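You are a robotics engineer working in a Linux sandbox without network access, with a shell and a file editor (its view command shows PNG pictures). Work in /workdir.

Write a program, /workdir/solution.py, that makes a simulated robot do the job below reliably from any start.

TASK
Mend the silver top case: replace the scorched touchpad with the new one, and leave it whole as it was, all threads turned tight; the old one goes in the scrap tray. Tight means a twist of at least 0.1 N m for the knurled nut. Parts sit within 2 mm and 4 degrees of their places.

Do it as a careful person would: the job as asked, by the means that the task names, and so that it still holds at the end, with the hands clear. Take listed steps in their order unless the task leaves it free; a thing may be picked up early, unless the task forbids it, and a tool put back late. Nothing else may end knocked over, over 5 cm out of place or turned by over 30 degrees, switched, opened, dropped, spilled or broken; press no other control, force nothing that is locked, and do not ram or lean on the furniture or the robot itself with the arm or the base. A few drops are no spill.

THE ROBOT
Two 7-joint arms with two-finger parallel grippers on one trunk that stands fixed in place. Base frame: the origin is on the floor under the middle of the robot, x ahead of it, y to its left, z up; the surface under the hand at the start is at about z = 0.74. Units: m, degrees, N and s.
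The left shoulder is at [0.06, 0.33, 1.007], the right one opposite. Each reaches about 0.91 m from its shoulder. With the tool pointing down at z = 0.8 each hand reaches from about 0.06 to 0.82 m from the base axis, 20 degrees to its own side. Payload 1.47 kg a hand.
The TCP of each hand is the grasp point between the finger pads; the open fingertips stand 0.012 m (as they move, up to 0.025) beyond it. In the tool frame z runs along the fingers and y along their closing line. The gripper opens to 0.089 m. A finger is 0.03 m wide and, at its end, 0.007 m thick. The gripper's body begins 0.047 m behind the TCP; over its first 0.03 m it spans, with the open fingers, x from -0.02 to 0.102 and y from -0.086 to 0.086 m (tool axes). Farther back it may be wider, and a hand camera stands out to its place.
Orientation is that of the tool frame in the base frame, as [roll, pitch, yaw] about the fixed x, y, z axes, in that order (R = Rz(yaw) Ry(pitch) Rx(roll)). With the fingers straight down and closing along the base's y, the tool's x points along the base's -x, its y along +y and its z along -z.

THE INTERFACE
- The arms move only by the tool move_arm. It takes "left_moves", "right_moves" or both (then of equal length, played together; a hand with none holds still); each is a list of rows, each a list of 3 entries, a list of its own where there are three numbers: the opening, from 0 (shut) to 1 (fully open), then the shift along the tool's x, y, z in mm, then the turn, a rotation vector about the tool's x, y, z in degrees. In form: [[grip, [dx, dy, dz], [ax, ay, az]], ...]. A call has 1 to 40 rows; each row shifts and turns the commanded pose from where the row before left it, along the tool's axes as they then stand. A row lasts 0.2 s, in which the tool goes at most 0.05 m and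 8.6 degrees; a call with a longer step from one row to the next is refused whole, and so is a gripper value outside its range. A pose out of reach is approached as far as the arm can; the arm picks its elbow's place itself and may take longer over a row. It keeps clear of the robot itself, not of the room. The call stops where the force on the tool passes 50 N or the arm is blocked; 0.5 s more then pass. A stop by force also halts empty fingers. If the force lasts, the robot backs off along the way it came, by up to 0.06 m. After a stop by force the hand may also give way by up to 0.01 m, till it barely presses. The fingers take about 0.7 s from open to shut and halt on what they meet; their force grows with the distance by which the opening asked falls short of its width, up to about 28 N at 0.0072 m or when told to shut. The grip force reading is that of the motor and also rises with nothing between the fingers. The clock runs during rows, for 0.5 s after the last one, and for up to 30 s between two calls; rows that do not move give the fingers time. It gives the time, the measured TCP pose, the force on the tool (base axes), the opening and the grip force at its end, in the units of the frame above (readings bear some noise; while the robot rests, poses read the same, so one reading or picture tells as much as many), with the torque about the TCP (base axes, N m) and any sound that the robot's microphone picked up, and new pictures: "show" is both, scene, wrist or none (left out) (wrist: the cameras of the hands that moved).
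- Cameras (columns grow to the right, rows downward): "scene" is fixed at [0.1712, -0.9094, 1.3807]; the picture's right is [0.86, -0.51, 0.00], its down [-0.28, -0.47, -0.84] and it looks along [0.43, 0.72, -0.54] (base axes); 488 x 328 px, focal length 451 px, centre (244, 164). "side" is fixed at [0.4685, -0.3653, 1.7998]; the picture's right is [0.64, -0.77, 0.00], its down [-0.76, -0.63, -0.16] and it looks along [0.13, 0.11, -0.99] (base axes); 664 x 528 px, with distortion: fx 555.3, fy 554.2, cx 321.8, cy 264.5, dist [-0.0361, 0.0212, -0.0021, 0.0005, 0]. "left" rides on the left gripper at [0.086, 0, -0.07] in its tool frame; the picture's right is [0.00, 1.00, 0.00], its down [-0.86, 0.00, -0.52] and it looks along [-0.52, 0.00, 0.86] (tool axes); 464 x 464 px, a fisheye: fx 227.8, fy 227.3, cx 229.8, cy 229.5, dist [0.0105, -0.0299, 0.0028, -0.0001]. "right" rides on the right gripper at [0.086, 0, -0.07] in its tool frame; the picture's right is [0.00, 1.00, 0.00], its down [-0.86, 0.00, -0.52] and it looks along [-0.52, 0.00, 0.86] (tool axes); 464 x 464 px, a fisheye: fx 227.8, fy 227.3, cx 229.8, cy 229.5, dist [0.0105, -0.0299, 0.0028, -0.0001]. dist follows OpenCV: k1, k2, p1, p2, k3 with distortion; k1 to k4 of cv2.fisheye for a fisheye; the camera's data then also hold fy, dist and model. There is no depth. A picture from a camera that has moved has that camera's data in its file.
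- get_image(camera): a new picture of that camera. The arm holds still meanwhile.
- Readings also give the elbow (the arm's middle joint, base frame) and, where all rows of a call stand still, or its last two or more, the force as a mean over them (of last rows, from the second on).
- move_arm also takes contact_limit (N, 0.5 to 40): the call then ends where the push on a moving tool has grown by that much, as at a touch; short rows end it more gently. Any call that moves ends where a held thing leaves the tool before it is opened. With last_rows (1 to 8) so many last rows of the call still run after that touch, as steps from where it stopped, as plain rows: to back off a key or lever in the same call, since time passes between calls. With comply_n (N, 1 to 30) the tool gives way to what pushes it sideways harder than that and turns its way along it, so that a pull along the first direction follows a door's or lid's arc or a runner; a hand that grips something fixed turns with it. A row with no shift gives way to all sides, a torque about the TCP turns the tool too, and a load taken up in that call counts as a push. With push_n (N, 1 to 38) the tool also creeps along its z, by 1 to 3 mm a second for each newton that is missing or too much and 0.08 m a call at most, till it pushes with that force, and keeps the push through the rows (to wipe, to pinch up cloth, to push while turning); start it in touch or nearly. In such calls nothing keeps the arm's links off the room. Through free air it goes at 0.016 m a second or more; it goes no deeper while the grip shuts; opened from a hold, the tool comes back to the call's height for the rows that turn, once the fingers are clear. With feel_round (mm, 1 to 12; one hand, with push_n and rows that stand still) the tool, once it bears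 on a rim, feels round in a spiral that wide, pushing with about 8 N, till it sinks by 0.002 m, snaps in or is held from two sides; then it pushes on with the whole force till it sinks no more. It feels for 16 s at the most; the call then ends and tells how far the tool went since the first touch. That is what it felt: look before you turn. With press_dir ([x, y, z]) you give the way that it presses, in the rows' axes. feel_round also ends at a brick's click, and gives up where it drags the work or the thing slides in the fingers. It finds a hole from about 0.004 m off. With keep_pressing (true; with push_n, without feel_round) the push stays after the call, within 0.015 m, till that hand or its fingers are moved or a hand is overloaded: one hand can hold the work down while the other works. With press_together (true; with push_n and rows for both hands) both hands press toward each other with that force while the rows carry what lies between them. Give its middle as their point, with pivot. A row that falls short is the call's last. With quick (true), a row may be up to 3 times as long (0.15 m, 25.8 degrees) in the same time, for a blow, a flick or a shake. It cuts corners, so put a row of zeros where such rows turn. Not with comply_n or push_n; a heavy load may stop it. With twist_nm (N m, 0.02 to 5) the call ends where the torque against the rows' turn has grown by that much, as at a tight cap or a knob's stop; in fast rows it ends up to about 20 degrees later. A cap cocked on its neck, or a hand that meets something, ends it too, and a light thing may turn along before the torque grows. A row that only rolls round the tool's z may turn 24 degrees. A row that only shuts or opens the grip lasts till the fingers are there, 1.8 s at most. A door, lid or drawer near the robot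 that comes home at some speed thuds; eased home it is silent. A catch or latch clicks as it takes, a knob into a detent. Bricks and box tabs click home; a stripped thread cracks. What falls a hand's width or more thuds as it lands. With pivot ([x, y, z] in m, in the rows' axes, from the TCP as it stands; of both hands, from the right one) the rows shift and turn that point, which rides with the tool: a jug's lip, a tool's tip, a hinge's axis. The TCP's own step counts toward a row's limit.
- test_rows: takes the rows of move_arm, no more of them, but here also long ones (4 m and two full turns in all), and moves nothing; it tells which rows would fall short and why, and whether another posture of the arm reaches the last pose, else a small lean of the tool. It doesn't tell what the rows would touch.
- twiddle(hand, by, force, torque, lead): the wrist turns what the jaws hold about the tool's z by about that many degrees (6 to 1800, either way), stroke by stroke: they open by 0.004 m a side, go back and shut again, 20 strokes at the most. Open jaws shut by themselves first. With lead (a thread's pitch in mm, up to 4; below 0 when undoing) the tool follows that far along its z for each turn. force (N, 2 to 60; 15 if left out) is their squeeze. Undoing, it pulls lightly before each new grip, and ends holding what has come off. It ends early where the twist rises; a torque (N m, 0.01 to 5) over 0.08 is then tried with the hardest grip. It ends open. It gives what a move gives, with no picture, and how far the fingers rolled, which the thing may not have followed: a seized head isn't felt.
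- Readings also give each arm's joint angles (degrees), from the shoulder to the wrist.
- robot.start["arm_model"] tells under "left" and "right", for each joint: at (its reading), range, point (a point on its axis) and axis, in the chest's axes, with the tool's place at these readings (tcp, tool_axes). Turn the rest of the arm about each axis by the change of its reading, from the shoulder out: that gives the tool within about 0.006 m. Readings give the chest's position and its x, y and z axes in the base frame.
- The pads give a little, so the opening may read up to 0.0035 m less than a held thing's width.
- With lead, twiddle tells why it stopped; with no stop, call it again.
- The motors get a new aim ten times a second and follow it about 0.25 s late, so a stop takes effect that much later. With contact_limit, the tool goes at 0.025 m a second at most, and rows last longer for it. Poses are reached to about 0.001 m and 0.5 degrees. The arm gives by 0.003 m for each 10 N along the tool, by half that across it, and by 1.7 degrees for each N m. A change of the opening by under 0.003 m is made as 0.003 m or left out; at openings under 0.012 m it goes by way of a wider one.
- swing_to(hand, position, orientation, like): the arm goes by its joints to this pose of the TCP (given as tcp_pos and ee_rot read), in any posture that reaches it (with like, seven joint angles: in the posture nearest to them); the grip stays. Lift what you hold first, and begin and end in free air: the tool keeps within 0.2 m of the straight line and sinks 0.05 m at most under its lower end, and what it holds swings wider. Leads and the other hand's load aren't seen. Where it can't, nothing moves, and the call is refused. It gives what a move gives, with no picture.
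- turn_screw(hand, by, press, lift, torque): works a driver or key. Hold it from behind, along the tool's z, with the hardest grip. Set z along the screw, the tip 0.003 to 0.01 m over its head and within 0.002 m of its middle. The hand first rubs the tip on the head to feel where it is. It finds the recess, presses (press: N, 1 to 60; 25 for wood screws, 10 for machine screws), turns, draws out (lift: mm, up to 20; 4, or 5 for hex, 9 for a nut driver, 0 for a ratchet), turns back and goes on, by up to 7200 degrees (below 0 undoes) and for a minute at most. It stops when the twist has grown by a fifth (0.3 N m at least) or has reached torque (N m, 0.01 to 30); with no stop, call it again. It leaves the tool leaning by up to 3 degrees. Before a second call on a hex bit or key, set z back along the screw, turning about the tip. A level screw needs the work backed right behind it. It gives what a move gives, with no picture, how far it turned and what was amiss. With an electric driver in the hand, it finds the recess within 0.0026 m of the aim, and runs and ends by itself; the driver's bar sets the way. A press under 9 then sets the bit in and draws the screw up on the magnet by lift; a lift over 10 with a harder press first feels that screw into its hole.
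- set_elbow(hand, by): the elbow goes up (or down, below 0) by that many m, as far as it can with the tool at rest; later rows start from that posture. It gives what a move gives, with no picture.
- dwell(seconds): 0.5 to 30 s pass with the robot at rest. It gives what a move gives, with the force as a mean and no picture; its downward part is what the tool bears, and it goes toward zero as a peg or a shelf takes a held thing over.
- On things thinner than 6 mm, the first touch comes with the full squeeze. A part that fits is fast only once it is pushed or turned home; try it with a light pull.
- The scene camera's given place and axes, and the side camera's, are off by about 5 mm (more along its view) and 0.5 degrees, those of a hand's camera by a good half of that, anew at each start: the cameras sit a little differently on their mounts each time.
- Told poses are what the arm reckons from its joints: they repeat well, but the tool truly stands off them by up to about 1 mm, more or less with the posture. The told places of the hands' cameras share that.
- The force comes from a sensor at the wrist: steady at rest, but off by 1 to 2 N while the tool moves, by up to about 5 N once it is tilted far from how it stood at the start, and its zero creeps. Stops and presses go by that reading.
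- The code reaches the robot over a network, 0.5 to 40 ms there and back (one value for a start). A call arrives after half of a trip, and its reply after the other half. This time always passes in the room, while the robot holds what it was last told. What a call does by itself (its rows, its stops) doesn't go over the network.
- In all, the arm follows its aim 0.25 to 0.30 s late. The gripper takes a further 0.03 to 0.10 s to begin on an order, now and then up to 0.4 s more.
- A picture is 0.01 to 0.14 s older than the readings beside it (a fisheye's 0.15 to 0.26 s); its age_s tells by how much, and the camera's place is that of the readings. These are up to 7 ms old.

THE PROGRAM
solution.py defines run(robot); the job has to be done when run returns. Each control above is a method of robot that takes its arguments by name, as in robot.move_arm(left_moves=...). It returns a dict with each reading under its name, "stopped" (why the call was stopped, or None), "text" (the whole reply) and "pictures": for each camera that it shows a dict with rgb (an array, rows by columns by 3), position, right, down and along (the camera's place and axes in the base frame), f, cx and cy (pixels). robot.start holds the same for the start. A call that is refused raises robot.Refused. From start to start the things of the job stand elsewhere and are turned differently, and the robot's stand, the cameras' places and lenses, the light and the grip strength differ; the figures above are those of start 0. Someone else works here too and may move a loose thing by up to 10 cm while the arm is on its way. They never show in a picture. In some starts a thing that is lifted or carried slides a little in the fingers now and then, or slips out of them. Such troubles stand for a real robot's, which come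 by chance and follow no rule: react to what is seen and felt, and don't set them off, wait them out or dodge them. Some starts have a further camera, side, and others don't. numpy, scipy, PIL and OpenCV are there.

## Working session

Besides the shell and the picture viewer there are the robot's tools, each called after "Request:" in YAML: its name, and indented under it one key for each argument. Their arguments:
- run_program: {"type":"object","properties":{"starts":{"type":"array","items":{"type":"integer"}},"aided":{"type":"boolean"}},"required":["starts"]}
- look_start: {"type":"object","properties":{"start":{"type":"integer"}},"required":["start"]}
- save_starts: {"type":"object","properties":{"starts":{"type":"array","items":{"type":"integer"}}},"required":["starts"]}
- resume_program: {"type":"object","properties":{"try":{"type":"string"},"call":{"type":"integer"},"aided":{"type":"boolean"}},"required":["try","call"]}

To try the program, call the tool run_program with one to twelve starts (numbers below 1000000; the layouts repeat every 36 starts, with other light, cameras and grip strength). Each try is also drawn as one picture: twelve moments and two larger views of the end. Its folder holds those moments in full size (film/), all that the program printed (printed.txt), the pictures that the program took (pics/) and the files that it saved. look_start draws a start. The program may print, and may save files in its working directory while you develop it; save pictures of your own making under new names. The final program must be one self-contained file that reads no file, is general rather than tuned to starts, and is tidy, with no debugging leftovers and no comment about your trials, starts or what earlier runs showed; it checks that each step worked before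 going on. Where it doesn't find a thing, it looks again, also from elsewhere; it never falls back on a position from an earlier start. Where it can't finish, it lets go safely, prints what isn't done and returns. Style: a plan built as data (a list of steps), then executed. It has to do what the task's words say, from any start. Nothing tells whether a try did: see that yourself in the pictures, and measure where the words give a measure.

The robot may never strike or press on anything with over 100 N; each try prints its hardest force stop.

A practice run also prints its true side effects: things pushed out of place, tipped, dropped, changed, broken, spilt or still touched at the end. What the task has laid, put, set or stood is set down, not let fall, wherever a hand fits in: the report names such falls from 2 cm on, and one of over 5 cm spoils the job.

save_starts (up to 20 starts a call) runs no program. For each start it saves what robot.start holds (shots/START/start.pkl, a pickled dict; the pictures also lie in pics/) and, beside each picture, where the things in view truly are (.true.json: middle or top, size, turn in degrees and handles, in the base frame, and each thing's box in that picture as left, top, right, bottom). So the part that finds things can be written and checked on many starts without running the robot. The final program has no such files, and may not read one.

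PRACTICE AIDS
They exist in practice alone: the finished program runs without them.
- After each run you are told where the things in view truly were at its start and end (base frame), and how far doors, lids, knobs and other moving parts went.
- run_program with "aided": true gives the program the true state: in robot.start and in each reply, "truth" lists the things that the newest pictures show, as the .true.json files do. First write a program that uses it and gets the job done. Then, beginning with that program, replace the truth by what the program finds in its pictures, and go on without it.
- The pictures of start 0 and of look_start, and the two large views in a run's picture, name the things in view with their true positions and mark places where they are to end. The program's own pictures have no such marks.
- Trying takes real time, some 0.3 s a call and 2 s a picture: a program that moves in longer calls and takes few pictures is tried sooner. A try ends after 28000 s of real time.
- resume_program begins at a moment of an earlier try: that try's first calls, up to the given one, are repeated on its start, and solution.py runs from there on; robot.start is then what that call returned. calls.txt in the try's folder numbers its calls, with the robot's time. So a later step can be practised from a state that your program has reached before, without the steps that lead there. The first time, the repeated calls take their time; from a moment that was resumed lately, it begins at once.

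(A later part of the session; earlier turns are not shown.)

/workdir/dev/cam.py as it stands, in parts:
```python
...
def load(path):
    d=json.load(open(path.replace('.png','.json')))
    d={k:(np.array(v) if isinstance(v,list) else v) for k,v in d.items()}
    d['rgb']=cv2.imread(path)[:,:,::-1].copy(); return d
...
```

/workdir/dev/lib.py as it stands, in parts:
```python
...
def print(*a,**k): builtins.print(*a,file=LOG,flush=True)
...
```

View /tmp/a.png

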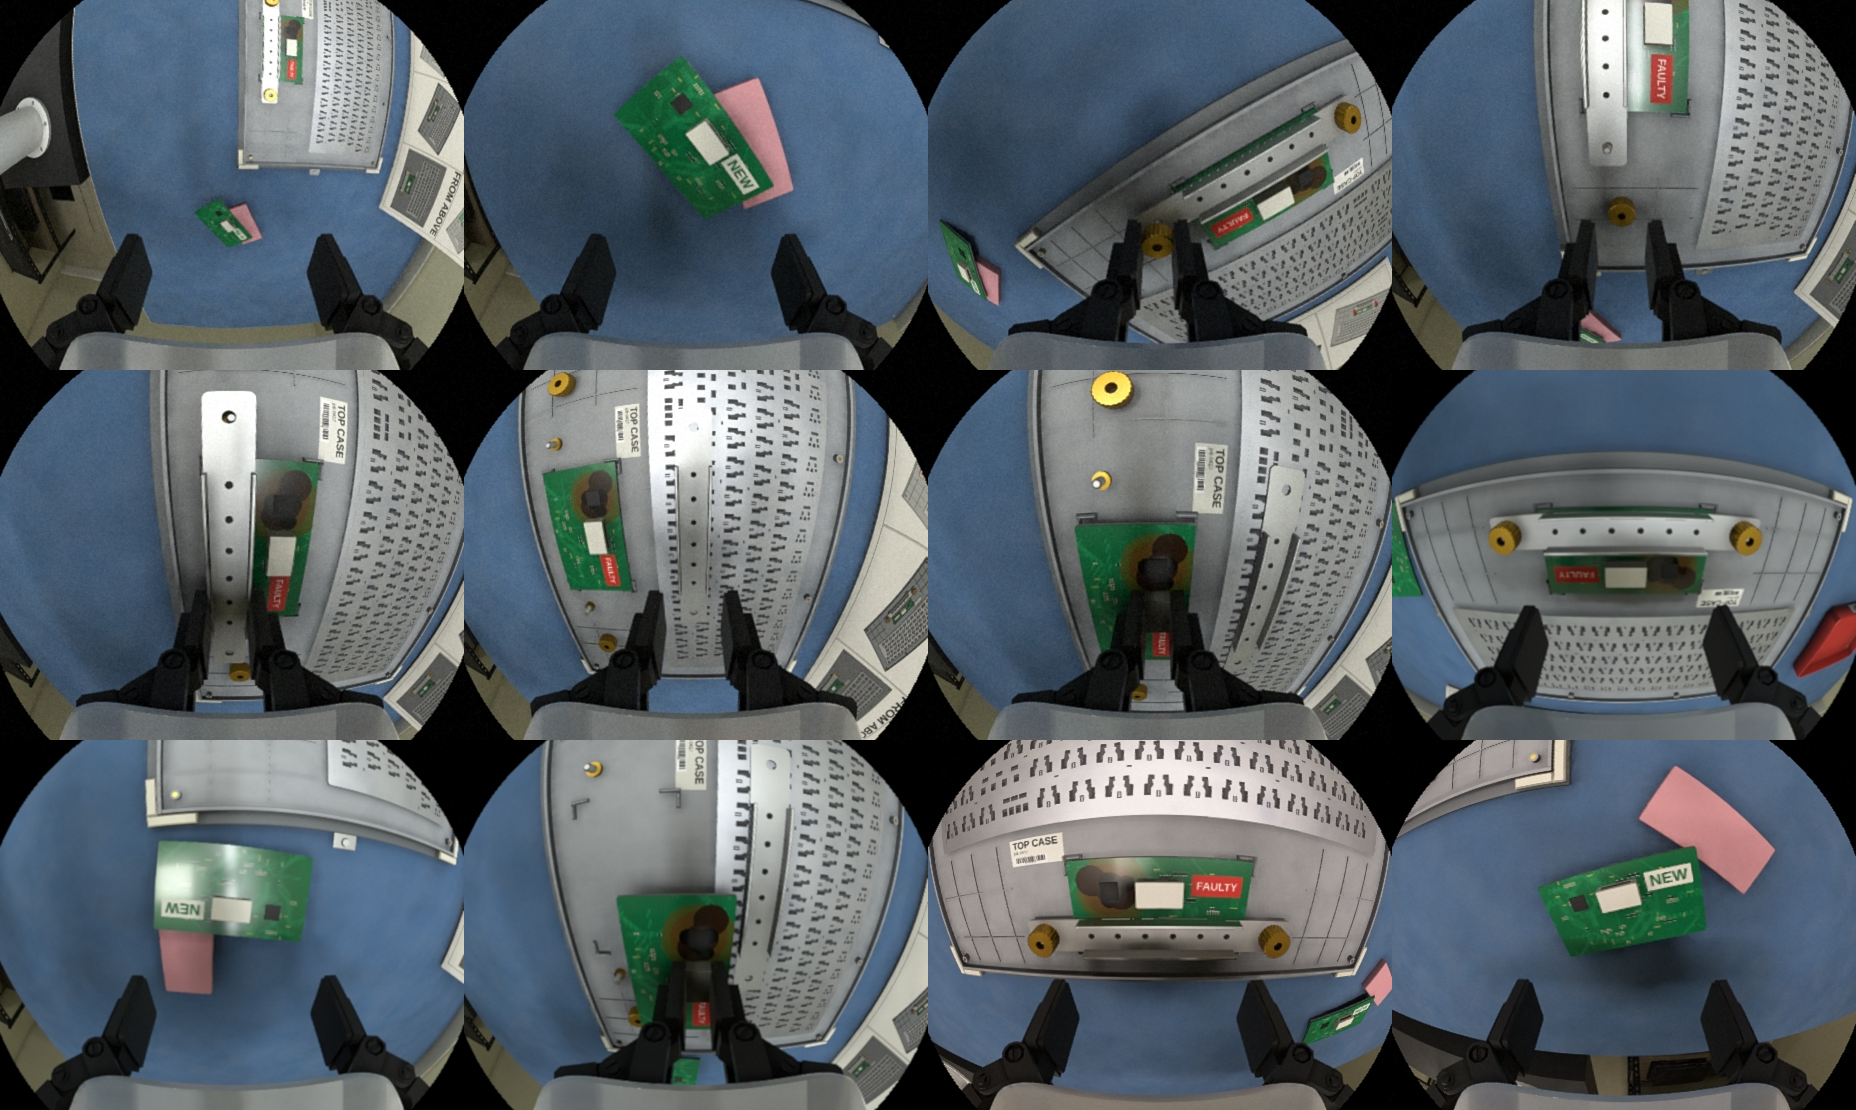

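```bash
cd /workdir; ls; ls dev runs; cat dev/lib.py; cat dev/cam.py; cat dev/mont.py; cat dev/showlog.sh; nproc
```

```text
all_truth.txt
dev
pics
runs
shots
solution.py
start0
dev:
__pycache__
cam.py
lib.py
mont.py
showlog.sh

runs:
003_start0
004_start0
005_start0
006_start0
007_start0
008_start0
009_start0
010_start0
010_start15
010_start17
010_start3
010_start4
010_start7
010_start8
010_start9
011_start0
011_start4
011_start7
012_start4
013_start4
014_start12
014_start13
014_start2
014_start8
import math
import numpy as np
import cv2
from scipy.spatial.transform import Rotation as Rot
np.set_printoptions(precision=4, suppress=True)

import builtins
LOG=open('log.txt','w')
def print(*a,**k): builtins.print(*a,file=LOG,flush=True)
def down(yaw=0.0, lean=0.0):
    """tool down; yaw 0: closing along y, camera on the robot's side"""
    return Rot.from_euler('z', yaw, degrees=True).as_matrix() @ np.diag([-1.0, 1.0, -1.0]) @ Rot.from_euler('y', lean, degrees=True).as_matrix()
def tip(w): return float(np.interp(w,[0,0.012,0.026,0.034,0.045,0.058,0.07,0.0888],[0.0244,0.0252,0.0252,0.0248,0.0239,0.0216,0.0189,0.0124]))
class Arm:
    def __init__(s, robot, hand):
        s.r = robot; s.h = hand; s.last = robot.start
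        s.grip = min(1.0, s.width/0.0888)
        if s.last[hand+'_gripper_force']>8: s.grip=0.0
        s.sync()
    def sync(s): s.cp, s.cR = s.p, s.R
    @property
    def p(s): return np.array(s.last[s.h+'_tcp_pos'])
    @property
    def R(s): return Rot.from_euler('xyz', s.last[s.h+'_ee_rot'], degrees=True).as_matrix()
    @property
    def yaw(s): return (s.last[s.h+'_ee_rot'][2])%360-180
    @property
    def width(s): return s.last[s.h+'_width']
    @property
    def F(s): return np.array(s.last[s.h+'_ft_force'])
    def rows(s, p, R, step=0.04, turn=8.0):
        p0, R0 = s.cp, s.cR
        rv = Rot.from_matrix(R0.T @ R).as_rotvec()
        d = np.array(p) - p0
        n = max(1, math.ceil(np.linalg.norm(d)/step), math.ceil(np.degrees(np.linalg.norm(rv))/turn))
        out = []
        for i in range(n):
            Ri = R0 @ Rot.from_rotvec(rv*i/n).as_matrix()
            out.append([s.grip, (Ri.T @ d/n*1000).tolist(), np.degrees(rv/n).tolist()])
        return out
    def call(s, rows, **k):
        for i in range(0, len(rows), 40):
            s.last = s.r.move_arm(**{s.h+'_moves': rows[i:i+40]}, **k)
            for g,d,a in rows[i:i+40]:
                s.cp = s.cp + s.cR@np.array(d)/1000; s.cR = s.cR@Rot.from_rotvec(a,degrees=True).as_matrix()
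            if s.last['stopped'] and 'contact_limit' not in k or 'heard' in s.last['text'] or 'sound' in s.last['text']: print('!!',s.last['time'],(s.last['stopped'] or '')[:60],[l for l in s.last['text'].split('\n') if 'sound' in l or 'heard' in l],file=LOG,flush=True)
            if s.last['stopped'] or 'out of reach' in s.last['text'] or 'push_n' in k or 'comply_n' in k: s.sync(); break
        return s.last
    def go(s, p, R=None, step=0.04, **k):
        return s.call(s.rows(p, s.cR if R is None else R, step), **k)
    def to(s,p,yaw,**k):
        az=lambda q: np.degrees(np.arctan2(q[1]+0.33,q[0]-0.06))
        j=s.last[s.h+'_joint angles'][6]+1.2*(az(p)-az(s.p))
        y0=np.degrees(np.arctan2(-s.cR[1,0],-s.cR[0,0]))
        dy=j-((j-(yaw-y0)+180)%360-180)
        n=int(abs(dy)//120)+1; p0=s.cp.copy()
        for i in range(1,n+1):
            s.go(p0+(np.array(p)-p0)*i/n,down(y0+dy*i/n),**k)
            if s.last['stopped']: break
    def up(s, dz, step=0.04, **k): return s.go(s.cp+[0,0,dz], step=step, **k)
    def fine(s,p,R=None,tol=0.0003,n=6):
        p=np.array(p); s.go(p,R)
        for i in range(n):
            e=p-s.p
            if np.linalg.norm(e[:2])<tol: break
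            s.go(s.cp+0.7*e)
        print('   fine',i,(p-s.p)*1000,(s.cp-s.p)*1000)
    def jaws(s, w, extra=0, **k):
        s.grip = float(np.clip(w/0.0888, 0, 1))
        return s.call([[s.grip, [0,0,0], [0,0,0]]]*(1+extra), **k)
    def twiddle(s,**k):
        s.last=s.r.twiddle(hand=s.h,**k); s.sync(); s.grip = 0.0 if s.last[s.h+'_gripper_force']>5 else s.width/0.0888
        s.say('twiddle %s'%k); s.extra()
    def extra(s):
        print('   |'.join(l for l in s.last['text'].split('\n') if not l.startswith(('left_','right_','chest','time','left j','right j'))))
    def pic(s,tag=''):
        s.last=s.r.dwell(seconds=0.5)
        r = s.r.get_image(camera=s.h); s.truth=r.get('truth')
        import pickle; s.n=getattr(s,'n',0)+1
        pickle.dump(dict(pic=r['pictures'][s.h],p=s.p,R=s.R,w=s.width,truth=s.truth),open('v%02d_%s.pkl'%(s.n,tag),'wb'))
        return r['pictures'][s.h]
    def show(s,*names):
        for t in s.truth:
            if 'centre' in t and any(n in t['name'] for n in names): print('      T',t['name'],t['centre'],t['yaw'],t['tilt'],t['foot_top_z'])
    def say(s, tag=''):
        l = s.last; h = s.h
        print(tag, 't', l['time'], 'p', s.p, l[h+'_ee_rot'], 'F', s.F, 'T', l[h+'_ft_torque'], 'w', s.width, 'gf', l[h+'_gripper_force'], 'j7', l[h+'_joint angles'][6], 'stop', (l['stopped'] or '')[:18] if 'as was asked' in (l['stopped'] or '') else (l['stopped'] or '')[:200])

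def touch(A,d,lim=2,tag=''):
    A.go(A.cp+[0,0,-d],step=0.001,contact_limit=lim); A.say('touch '+tag)
def truth(r, name):
    return [t for t in r['truth'] if t['name'] == name and 'centre' in t]
import json, numpy as np, cv2
def load(path):
    d=json.load(open(path.replace('.png','.json')))
    d={k:(np.array(v) if isinstance(v,list) else v) for k,v in d.items()}
    d['rgb']=cv2.imread(path)[:,:,::-1].copy(); return d
def project(c,P):
    P=np.asarray(P,float); M=np.array([c['right'],c['down'],c['along']])
    q=(P-c['position'])@M.T
    r=np.hypot(q[...,0],q[...,1])+1e-12
    if c.get('model')=='fisheye':
        th=np.arctan2(r,q[...,2]); k=c['dist']; t2=th*th
        td=th*(1+t2*(k[0]+t2*(k[1]+t2*(k[2]+t2*k[3]))))
        x,y=q[...,0]/r*td,q[...,1]/r*td
    else:
        x,y=q[...,0]/q[...,2],q[...,1]/q[...,2]
        if 'dist' in c:
            k1,k2,p1,p2,k3=c['dist']; r2=x*x+y*y; g=1+r2*(k1+r2*(k2+r2*k3))
            x,y=x*g+2*p1*x*y+p2*(r2+2*x*x), y*g+p1*(r2+2*y*y)+2*p2*x*y
    return np.stack([c['f']*x+c['cx'],c.get('fy',c['f'])*y+c['cy']],-1)
def ortho(c,ctr,z,hx,hy,res=0.00025,grid=0.01):
    # picture: up = +x, left = +y
    xs=ctr[0]+np.arange(hx,-hx,-res); ys=ctr[1]+np.arange(hy,-hy,-res)
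    X,Y=np.meshgrid(xs,ys,indexing='ij')
    uv=project(c,np.stack([X,Y,np.full_like(X,z)],-1)).astype(np.float32)
    im=cv2.remap(c['rgb'],uv[...,0],uv[...,1],cv2.INTER_CUBIC)
    if grid:
        for gx in np.arange(-int(hx/grid),int(hx/grid)+1)*grid:
            for gy in np.arange(-int(hy/grid),int(hy/grid)+1)*grid:
                cv2.circle(im,(round((hy-gy)/res),round((hx-gx)/res)),2 if abs(gx)+abs(gy)<1e-6 else 1,(255,0,255),-1)
    return im
import sys,cv2,numpy as np
# usage: mont.py out scale cols crop(x0,y0,x1,y1|-) files...
out,sc,cols,crop=sys.argv[1],float(sys.argv[2]),int(sys.argv[3]),sys.argv[4]
ims=[]
for f in sys.argv[5:]:
    im=cv2.imread(f)
    if crop!='-':
        x0,y0,x1,y1=map(int,crop.split(',')); im=im[y0:y1,x0:x1]
    im=cv2.resize(im,None,fx=sc,fy=sc,interpolation=cv2.INTER_CUBIC if sc>1 else cv2.INTER_AREA)
    cv2.putText(im,'/'.join(f.split('/')[1::2])[-34:],(4,14),0,0.45,(0,255,255),1)
    ims.append(im)
H=max(i.shape[0] for i in ims);W=max(i.shape[1] for i in ims)
ims=[cv2.copyMakeBorder(i,0,H-i.shape[0],0,W-i.shape[1],0) for i in ims]
while len(ims)%cols: ims.append(np.zeros_like(ims[0]))
cv2.imwrite(out,np.vstack([np.hstack(ims[i:i+cols]) for i in range(0,len(ims),cols)]))
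D=${1:-$(ls -d /workdir/runs/* | tail -1)}
grep -v '^   fine\|^$' $D/log.txt | sed 's/silver top//; s/touchpad//; s/knurled//; s/\[0.744, 0.759\]//; s/ j7 [-0-9.]*//; s/ stop $//; s/stop stopped in row/row/' | tr -s ' ' | cut -c1-330 | awk '/^ T/{printf " %s", $0; next}{printf "\n%s",$0}'
2
```

```bash
cd /workdir; cat solution.py; ls runs/014_start2; cat shots/0/pics/000_right.true.json | head -100
```

```text
import sys; sys.path.insert(0,'/workdir/dev')
from lib import *
Z=[0,0,0]
def roll(A,deg,**k):
    n=math.ceil(abs(deg)/24); return A.call([[A.grip,Z,[0,0,deg/n]]]*n,**k)
def j7(A): return A.last['right_joint angles'][6]
def run(robot):
    A = Arm(robot,'right'); L = Arm(robot,'left'); L.go([0.35,0.25,1.05])
    B=np.array(truth(robot.start,'touchpad bracket')[0]['centre'])*[1,1,0]
    A.to([0.45,-0.38,1.0],-90); A.pic('over'); A.to([0.45,-0.38,1.0],-180);  A.pic('over')
    for off,y in [((0.04,0,0.795),0),((0,-0.03,0.795),-90),((-0.02,0,0.795),-180),((0,0.03,0.795),-270)]:
        A.to(B+off,y); A.pic('cal')
    t=truth(robot.start,'new touchpad')[0]; c=np.array(t['centre'])
    A.up(0.04); A.to(c+[-0.02,0.03,0.12],-90); A.pic('new'); A.to(c+[0,-0.04,0.06],-90); A.pic('new'); A.to(c+[-0.03,0,0.06],-180); A.pic('new')
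    A.to(B+[0,-0.07,0.82],-90); A.jaws(0)
    if B[0]<0.52:
      for q in [(0,-0.07),(0.008,-0.115),(0.03,-0.072),(0.09,-0.029),(-0.033,-0.1),(0,0)]:
        A.go(B+[*q,0.795]); touch(A,0.03,2,str(q)); A.go(B+[*q,0.795])
    for dy in (-0.07,0.07):
        n=B+[0,dy,0.7815]
        A.to(n+[0,0,0.02],-90); A.jaws(0.025); A.pic('nut')
        roll(A,150-j7(A)); A.sync(); A.go(n,down(A.yaw),contact_limit=5); A.say('at')
        for i in range(10):
            A.jaws(0); A.say('shut'); roll(A,-300); A.say('turned')
            if i>=6:
                z=A.cp.copy(); A.go(z+[0,0,0.006],step=0.001,contact_limit=4); A.say('pull')
                if not A.last['stopped']: break
                A.go(z)
            A.jaws(0.025); A.up(0.00066); roll(A,300)
        A.up(0.002); A.pic('heldnut'); A.show('nut')
        A.to(B+[0.008,dy/0.07*0.115,0.789],-90); touch(A,0.02); A.pic('heldnut'); 
        A.jaws(0.028); A.up(0.03); A.pic('nut'); A.show('nut','case')
    b=B+[0,-0.029,0.7542+0.0252]
    A.to(b+[0,0,0.02],-90); A.jaws(0.03); A.pic('br')
    A.go(b,contact_limit=3); A.jaws(0); A.say('grip')
    A.up(0.013,step=0.004); A.pic('heldbr'); A.show('bracket')
    A.go(A.cp+[0.05,0,0]); A.pic('heldbr'); A.go(A.cp+[0.045,0,0]); touch(A,0.02); A.pic('heldbr'); A.show('bracket')
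    A.jaws(0.032); A.up(0.03); A.pic('br'); A.show('bracket')
    c=B+[0.027,0,0.7525+0.025]
    A.go(c+[0,-0.03,0.02],down(-90)); A.jaws(0.026); A.pic('old')
    A.go(c+[0,0,0.012]); A.go(c,contact_limit=3); A.jaws(0); A.say('grip'); A.pic('heldold')
    A.up(0.01); A.pic('heldold'); A.show('scorched')
    A.up(0.015); A.go(A.cp+[0.03,-0.05,0]); A.pic('heldold')
calls.txt
film
film.png
log.txt
pics
printed.txt
solution.py
v01_over.pkl
v02_over.pkl
v03_cal.pkl
v04_cal.pkl
v05_cal.pkl
v06_cal.pkl
v07_new.pkl
v08_new.pkl
v09_new.pkl
v10_nut.pkl
v11_heldnut.pkl
v12_heldnut.pkl
v13_nut.pkl
v14_nut.pkl
v15_heldnut.pkl
v16_heldnut.pkl
v17_nut.pkl
v18_br.pkl
v19_heldbr.pkl
v20_heldbr.pkl
v21_heldbr.pkl
v22_br.pkl
v23_old.pkl
v24_heldold.pkl
v25_heldold.pkl
v26_heldold.pkl
{"time_s": 0.0, "things": [{"name": "new touchpad", "centre": [0.668, -0.532, 0.746], "size": [0.1, 0.058, 0.012], "yaw": 76.0, "tilt": 0, "foot_top_z": [0.74, 0.752], "box": [141, 266, 169, 289]}, {"name": "touchpad bracket", "centre": [0.504, -0.25, 0.756], "size": [0.164, 0.022, 0.01], "yaw": -90.0, "tilt": 0, "foot_top_z": [0.751, 0.761], "box": [228, 215, 310, 227]}, {"name": "knurled nut", "centre": [0.504, -0.18, 0.758], "size": [0.018, 0.018, 0.011], "yaw": -90.0, "tilt": 0, "foot_top_z": [0.753, 0.764], "box": [300, 217, 310, 227]}, {"name": "knurled nut", "centre": [0.504, -0.32, 0.758], "size": [0.018, 0.018, 0.011], "yaw": -90.0, "tilt": 0, "foot_top_z": [0.753, 0.764], "box": [230, 216, 239, 227]}, {"name": "scorched touchpad", "centre": [0.52, -0.25, 0.753], "size": [0.1, 0.058, 0.012], "yaw": -90.0, "tilt": 0, "foot_top_z": [0.747, 0.759], "box": [244, 214, 296, 239]}, {"name": "scrap tray", "top": [0.64, 0.06, 0.744], "size": [0.152, 0.102], "yaw": -90.0}, {"name": "scrap tray", "centre": [0.64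, 0.06, 0.752], "size": [0.16, 0.11, 0.024], "yaw": -90.0, "tilt": 0, "foot_top_z": [0.74, 0.764], "box": [346, 247, 406, 287]}, {"name": "silver top case", "centre": [0.59, -0.25, 0.752], "size": [0.354, 0.24, 0.016], "yaw": -90.0, "tilt": 0, "foot_top_z": [0.744, 0.759], "box": [178, 204, 354, 293]}, {"name": "pink foam rest", "centre": [0.515, -0.525, 0.745], "size": [0.084, 0.04, 0.01], "yaw": -90.0, "tilt": 0, "foot_top_z": [0.74, 0.75], "box": [117, 214, 157, 232]}]}
```

```bash
cd /workdir; cat > dev/pk.py <<'E'
import pickle,sys,cv2,numpy as np,glob
# pk.py out scale cols pkl...
out,sc,cols=sys.argv[1],float(sys.argv[2]),int(sys.argv[3])
ims=[]
for f in sys.argv[4:]:
    d=pickle.load(open(f,'rb')); im=np.ascontiguousarray(d['pic']['rgb'][:,:,::-1])
    im=cv2.resize(im,None,fx=sc,fy=sc,interpolation=cv2.INTER_CUBIC if sc>1 else cv2.INTER_AREA)
    cv2.putText(im,'/'.join(f.split('/')[-2:])[-34:],(4,14),0,0.45,(0,255,255),1); ims.append(im)
H=max(i.shape[0] for i in ims);W=max(i.shape[1] for i in ims)
ims=[cv2.copyMakeBorder(i,0,H-i.shape[0],0,W-i.shape[1],0) for i in ims]
while len(ims)%cols: ims.append(np.zeros_like(ims[0]))
cv2.imwrite(out,np.vstack([np.hstack(ims[i:i+cols]) for i in range(0,len(ims),cols)]))
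E
mkdir -p /tmp/v; python dev/pk.py /tmp/v/a.png 1 4 runs/014_start2/v0[1-9]*.pkl runs/014_start2/v1[0-2]*.pkl; python dev/pk.py /tmp/v/b.png 1 4 runs/014_start2/v1[3-9]*.pkl runs/014_start2/v2*.pkl; python -c "
import pickle;d=pickle.load(open('runs/014_start2/v03_cal.pkl','rb'));print({k:v for k,v in d['pic'].items() if k!='rgb'});print(d['p'],d['R'])
s=pickle.load(open('shots/2/start.pkl','rb'));print(s.keys());print(s['text']);print({c:{k:v for k,v in p.items() if k!='rgb'} for c,p in s['pictures'].items()})"
```

```text
{'position': array([ 0.4584, -0.2503,  0.8663]), 'right': array([-1.3e-03,  1.0e+00,  1.0e-04]), 'down': array([0.858 , 0.001 , 0.5136]), 'along': array([ 5.136e-01,  7.000e-04, -8.580e-01]), 'f': 227.8, 'cx': 229.8, 'cy': 229.5, 'fy': 227.3, 'dist': array([ 0.0105, -0.0299,  0.0028, -0.0001]), 'model': 'fisheye', 'age_s': 0.204}
[ 0.5441 -0.2507  0.7963] [[-0.99999238 -0.00175142 -0.00348759]
 [-0.00174532  0.99999694 -0.00175142]
 [ 0.00349065 -0.00174532 -0.99999238]]
dict_keys(['stopped', 'text', 'time', 'left_tcp_pos', 'left_ee_rot', 'left_ft_force', 'left_ft_torque', 'left_width', 'left_gripper_force', 'left_joint angles', 'left_elbow', 'right_tcp_pos', 'right_ee_rot', 'right_ft_force', 'right_ft_torque', 'right_width', 'right_gripper_force', 'right_joint angles', 'right_elbow', 'chest position', 'chest axes', 'pictures', 'arm_model'])
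time: 0.0
left_tcp_pos: [0.462, 0.0208, 1.0506]
left_ee_rot: [179.9, 0.0, 179.7]
left_ft_force: [0.0, 0.0, 0.0]
left_ft_torque: [0.0, 0.0, 0.0]
left_width: 0.0889
left_gripper_force: 0.0
left_joint angles: [25.3, 5.6, 13.0, 96.7, -1.4, 77.9, -141.7]
left_elbow: [0.127, 0.285, 1.2939]
right_tcp_pos: [0.3788, -0.4592, 1.087]
right_ee_rot: [180.0, 0.1, -180.0]
right_ft_force: [0.0, 0.0, 0.0]
right_ft_torque: [0.0, 0.0, 0.0]
right_width: 0.0889
right_gripper_force: 0.1
right_joint angles: [-62.3, -31.2, 29.6, 121.6, 14.8, 86.2, 142.7]
right_elbow: [0.031, -0.218, 1.2808]
chest position: [0.0001, -0.0001, 1.0072]
chest axes: [[1.0, 0.0, 0.0], [0.0, 1.0, 0.0], [0.0, 0.0, 1.0]]
{'scene': {'position': array([0.0143, 0.2417, 1.4906]), 'right': array([-0.7594, -0.6507,  0.    ]), 'down': array([-0.4445,  0.5188, -0.7302]), 'along': array([ 0.4751, -0.5545, -0.6832]), 'f': 448.8, 'cx': 244.0, 'cy': 164.0, 'age_s': 0.127}, 'right': {'position': array([ 0.2926, -0.4586,  1.1562]), 'right': array([1.e-03, 1.e+00, 3.e-04]), 'down': array([ 0.855 , -0.001 ,  0.5186]), 'along': array([ 5.186e-01, -3.000e-04, -8.550e-01]), 'f': 227.8, 'cx': 229.8, 'cy': 229.5, 'fy': 227.3, 'dist': array([ 0.0105, -0.0299,  0.0028, -0.0001]), 'model': 'fisheye', 'age_s': 0.197}, 'left': {'position': array([0.3764, 0.0214, 1.1202]), 'right': array([0.0049, 1.    , 0.0021]), 'down': array([ 0.8554, -0.0052,  0.5179]), 'along': array([ 5.179e-01, -7.000e-04, -8.554e-01]), 'f': 227.8, 'cx': 229.8, 'cy': 229.5, 'fy': 227.3, 'dist': array([ 0.0105, -0.0299,  0.0028, -0.0001]), 'model': 'fisheye', 'age_s': 0.195}, 'side': {'position': array([-0.1279, -0.8198,  1.1584]), 'right': array([ 0.6554, -0.7553,  0.    ]), 'down': array([-0.2622, -0.2275, -0.9378]), 'along': array([ 0.7083,  0.6147, -0.3471]), 'f': 688.2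, 'cx': 321.8, 'cy': 264.5, 'fy': 686.9, 'dist': array([-0.0361,  0.0212, -0.0021,  0.0005,  0.    ]), 'model': 'radial', 'age_s': 0.112}}
```

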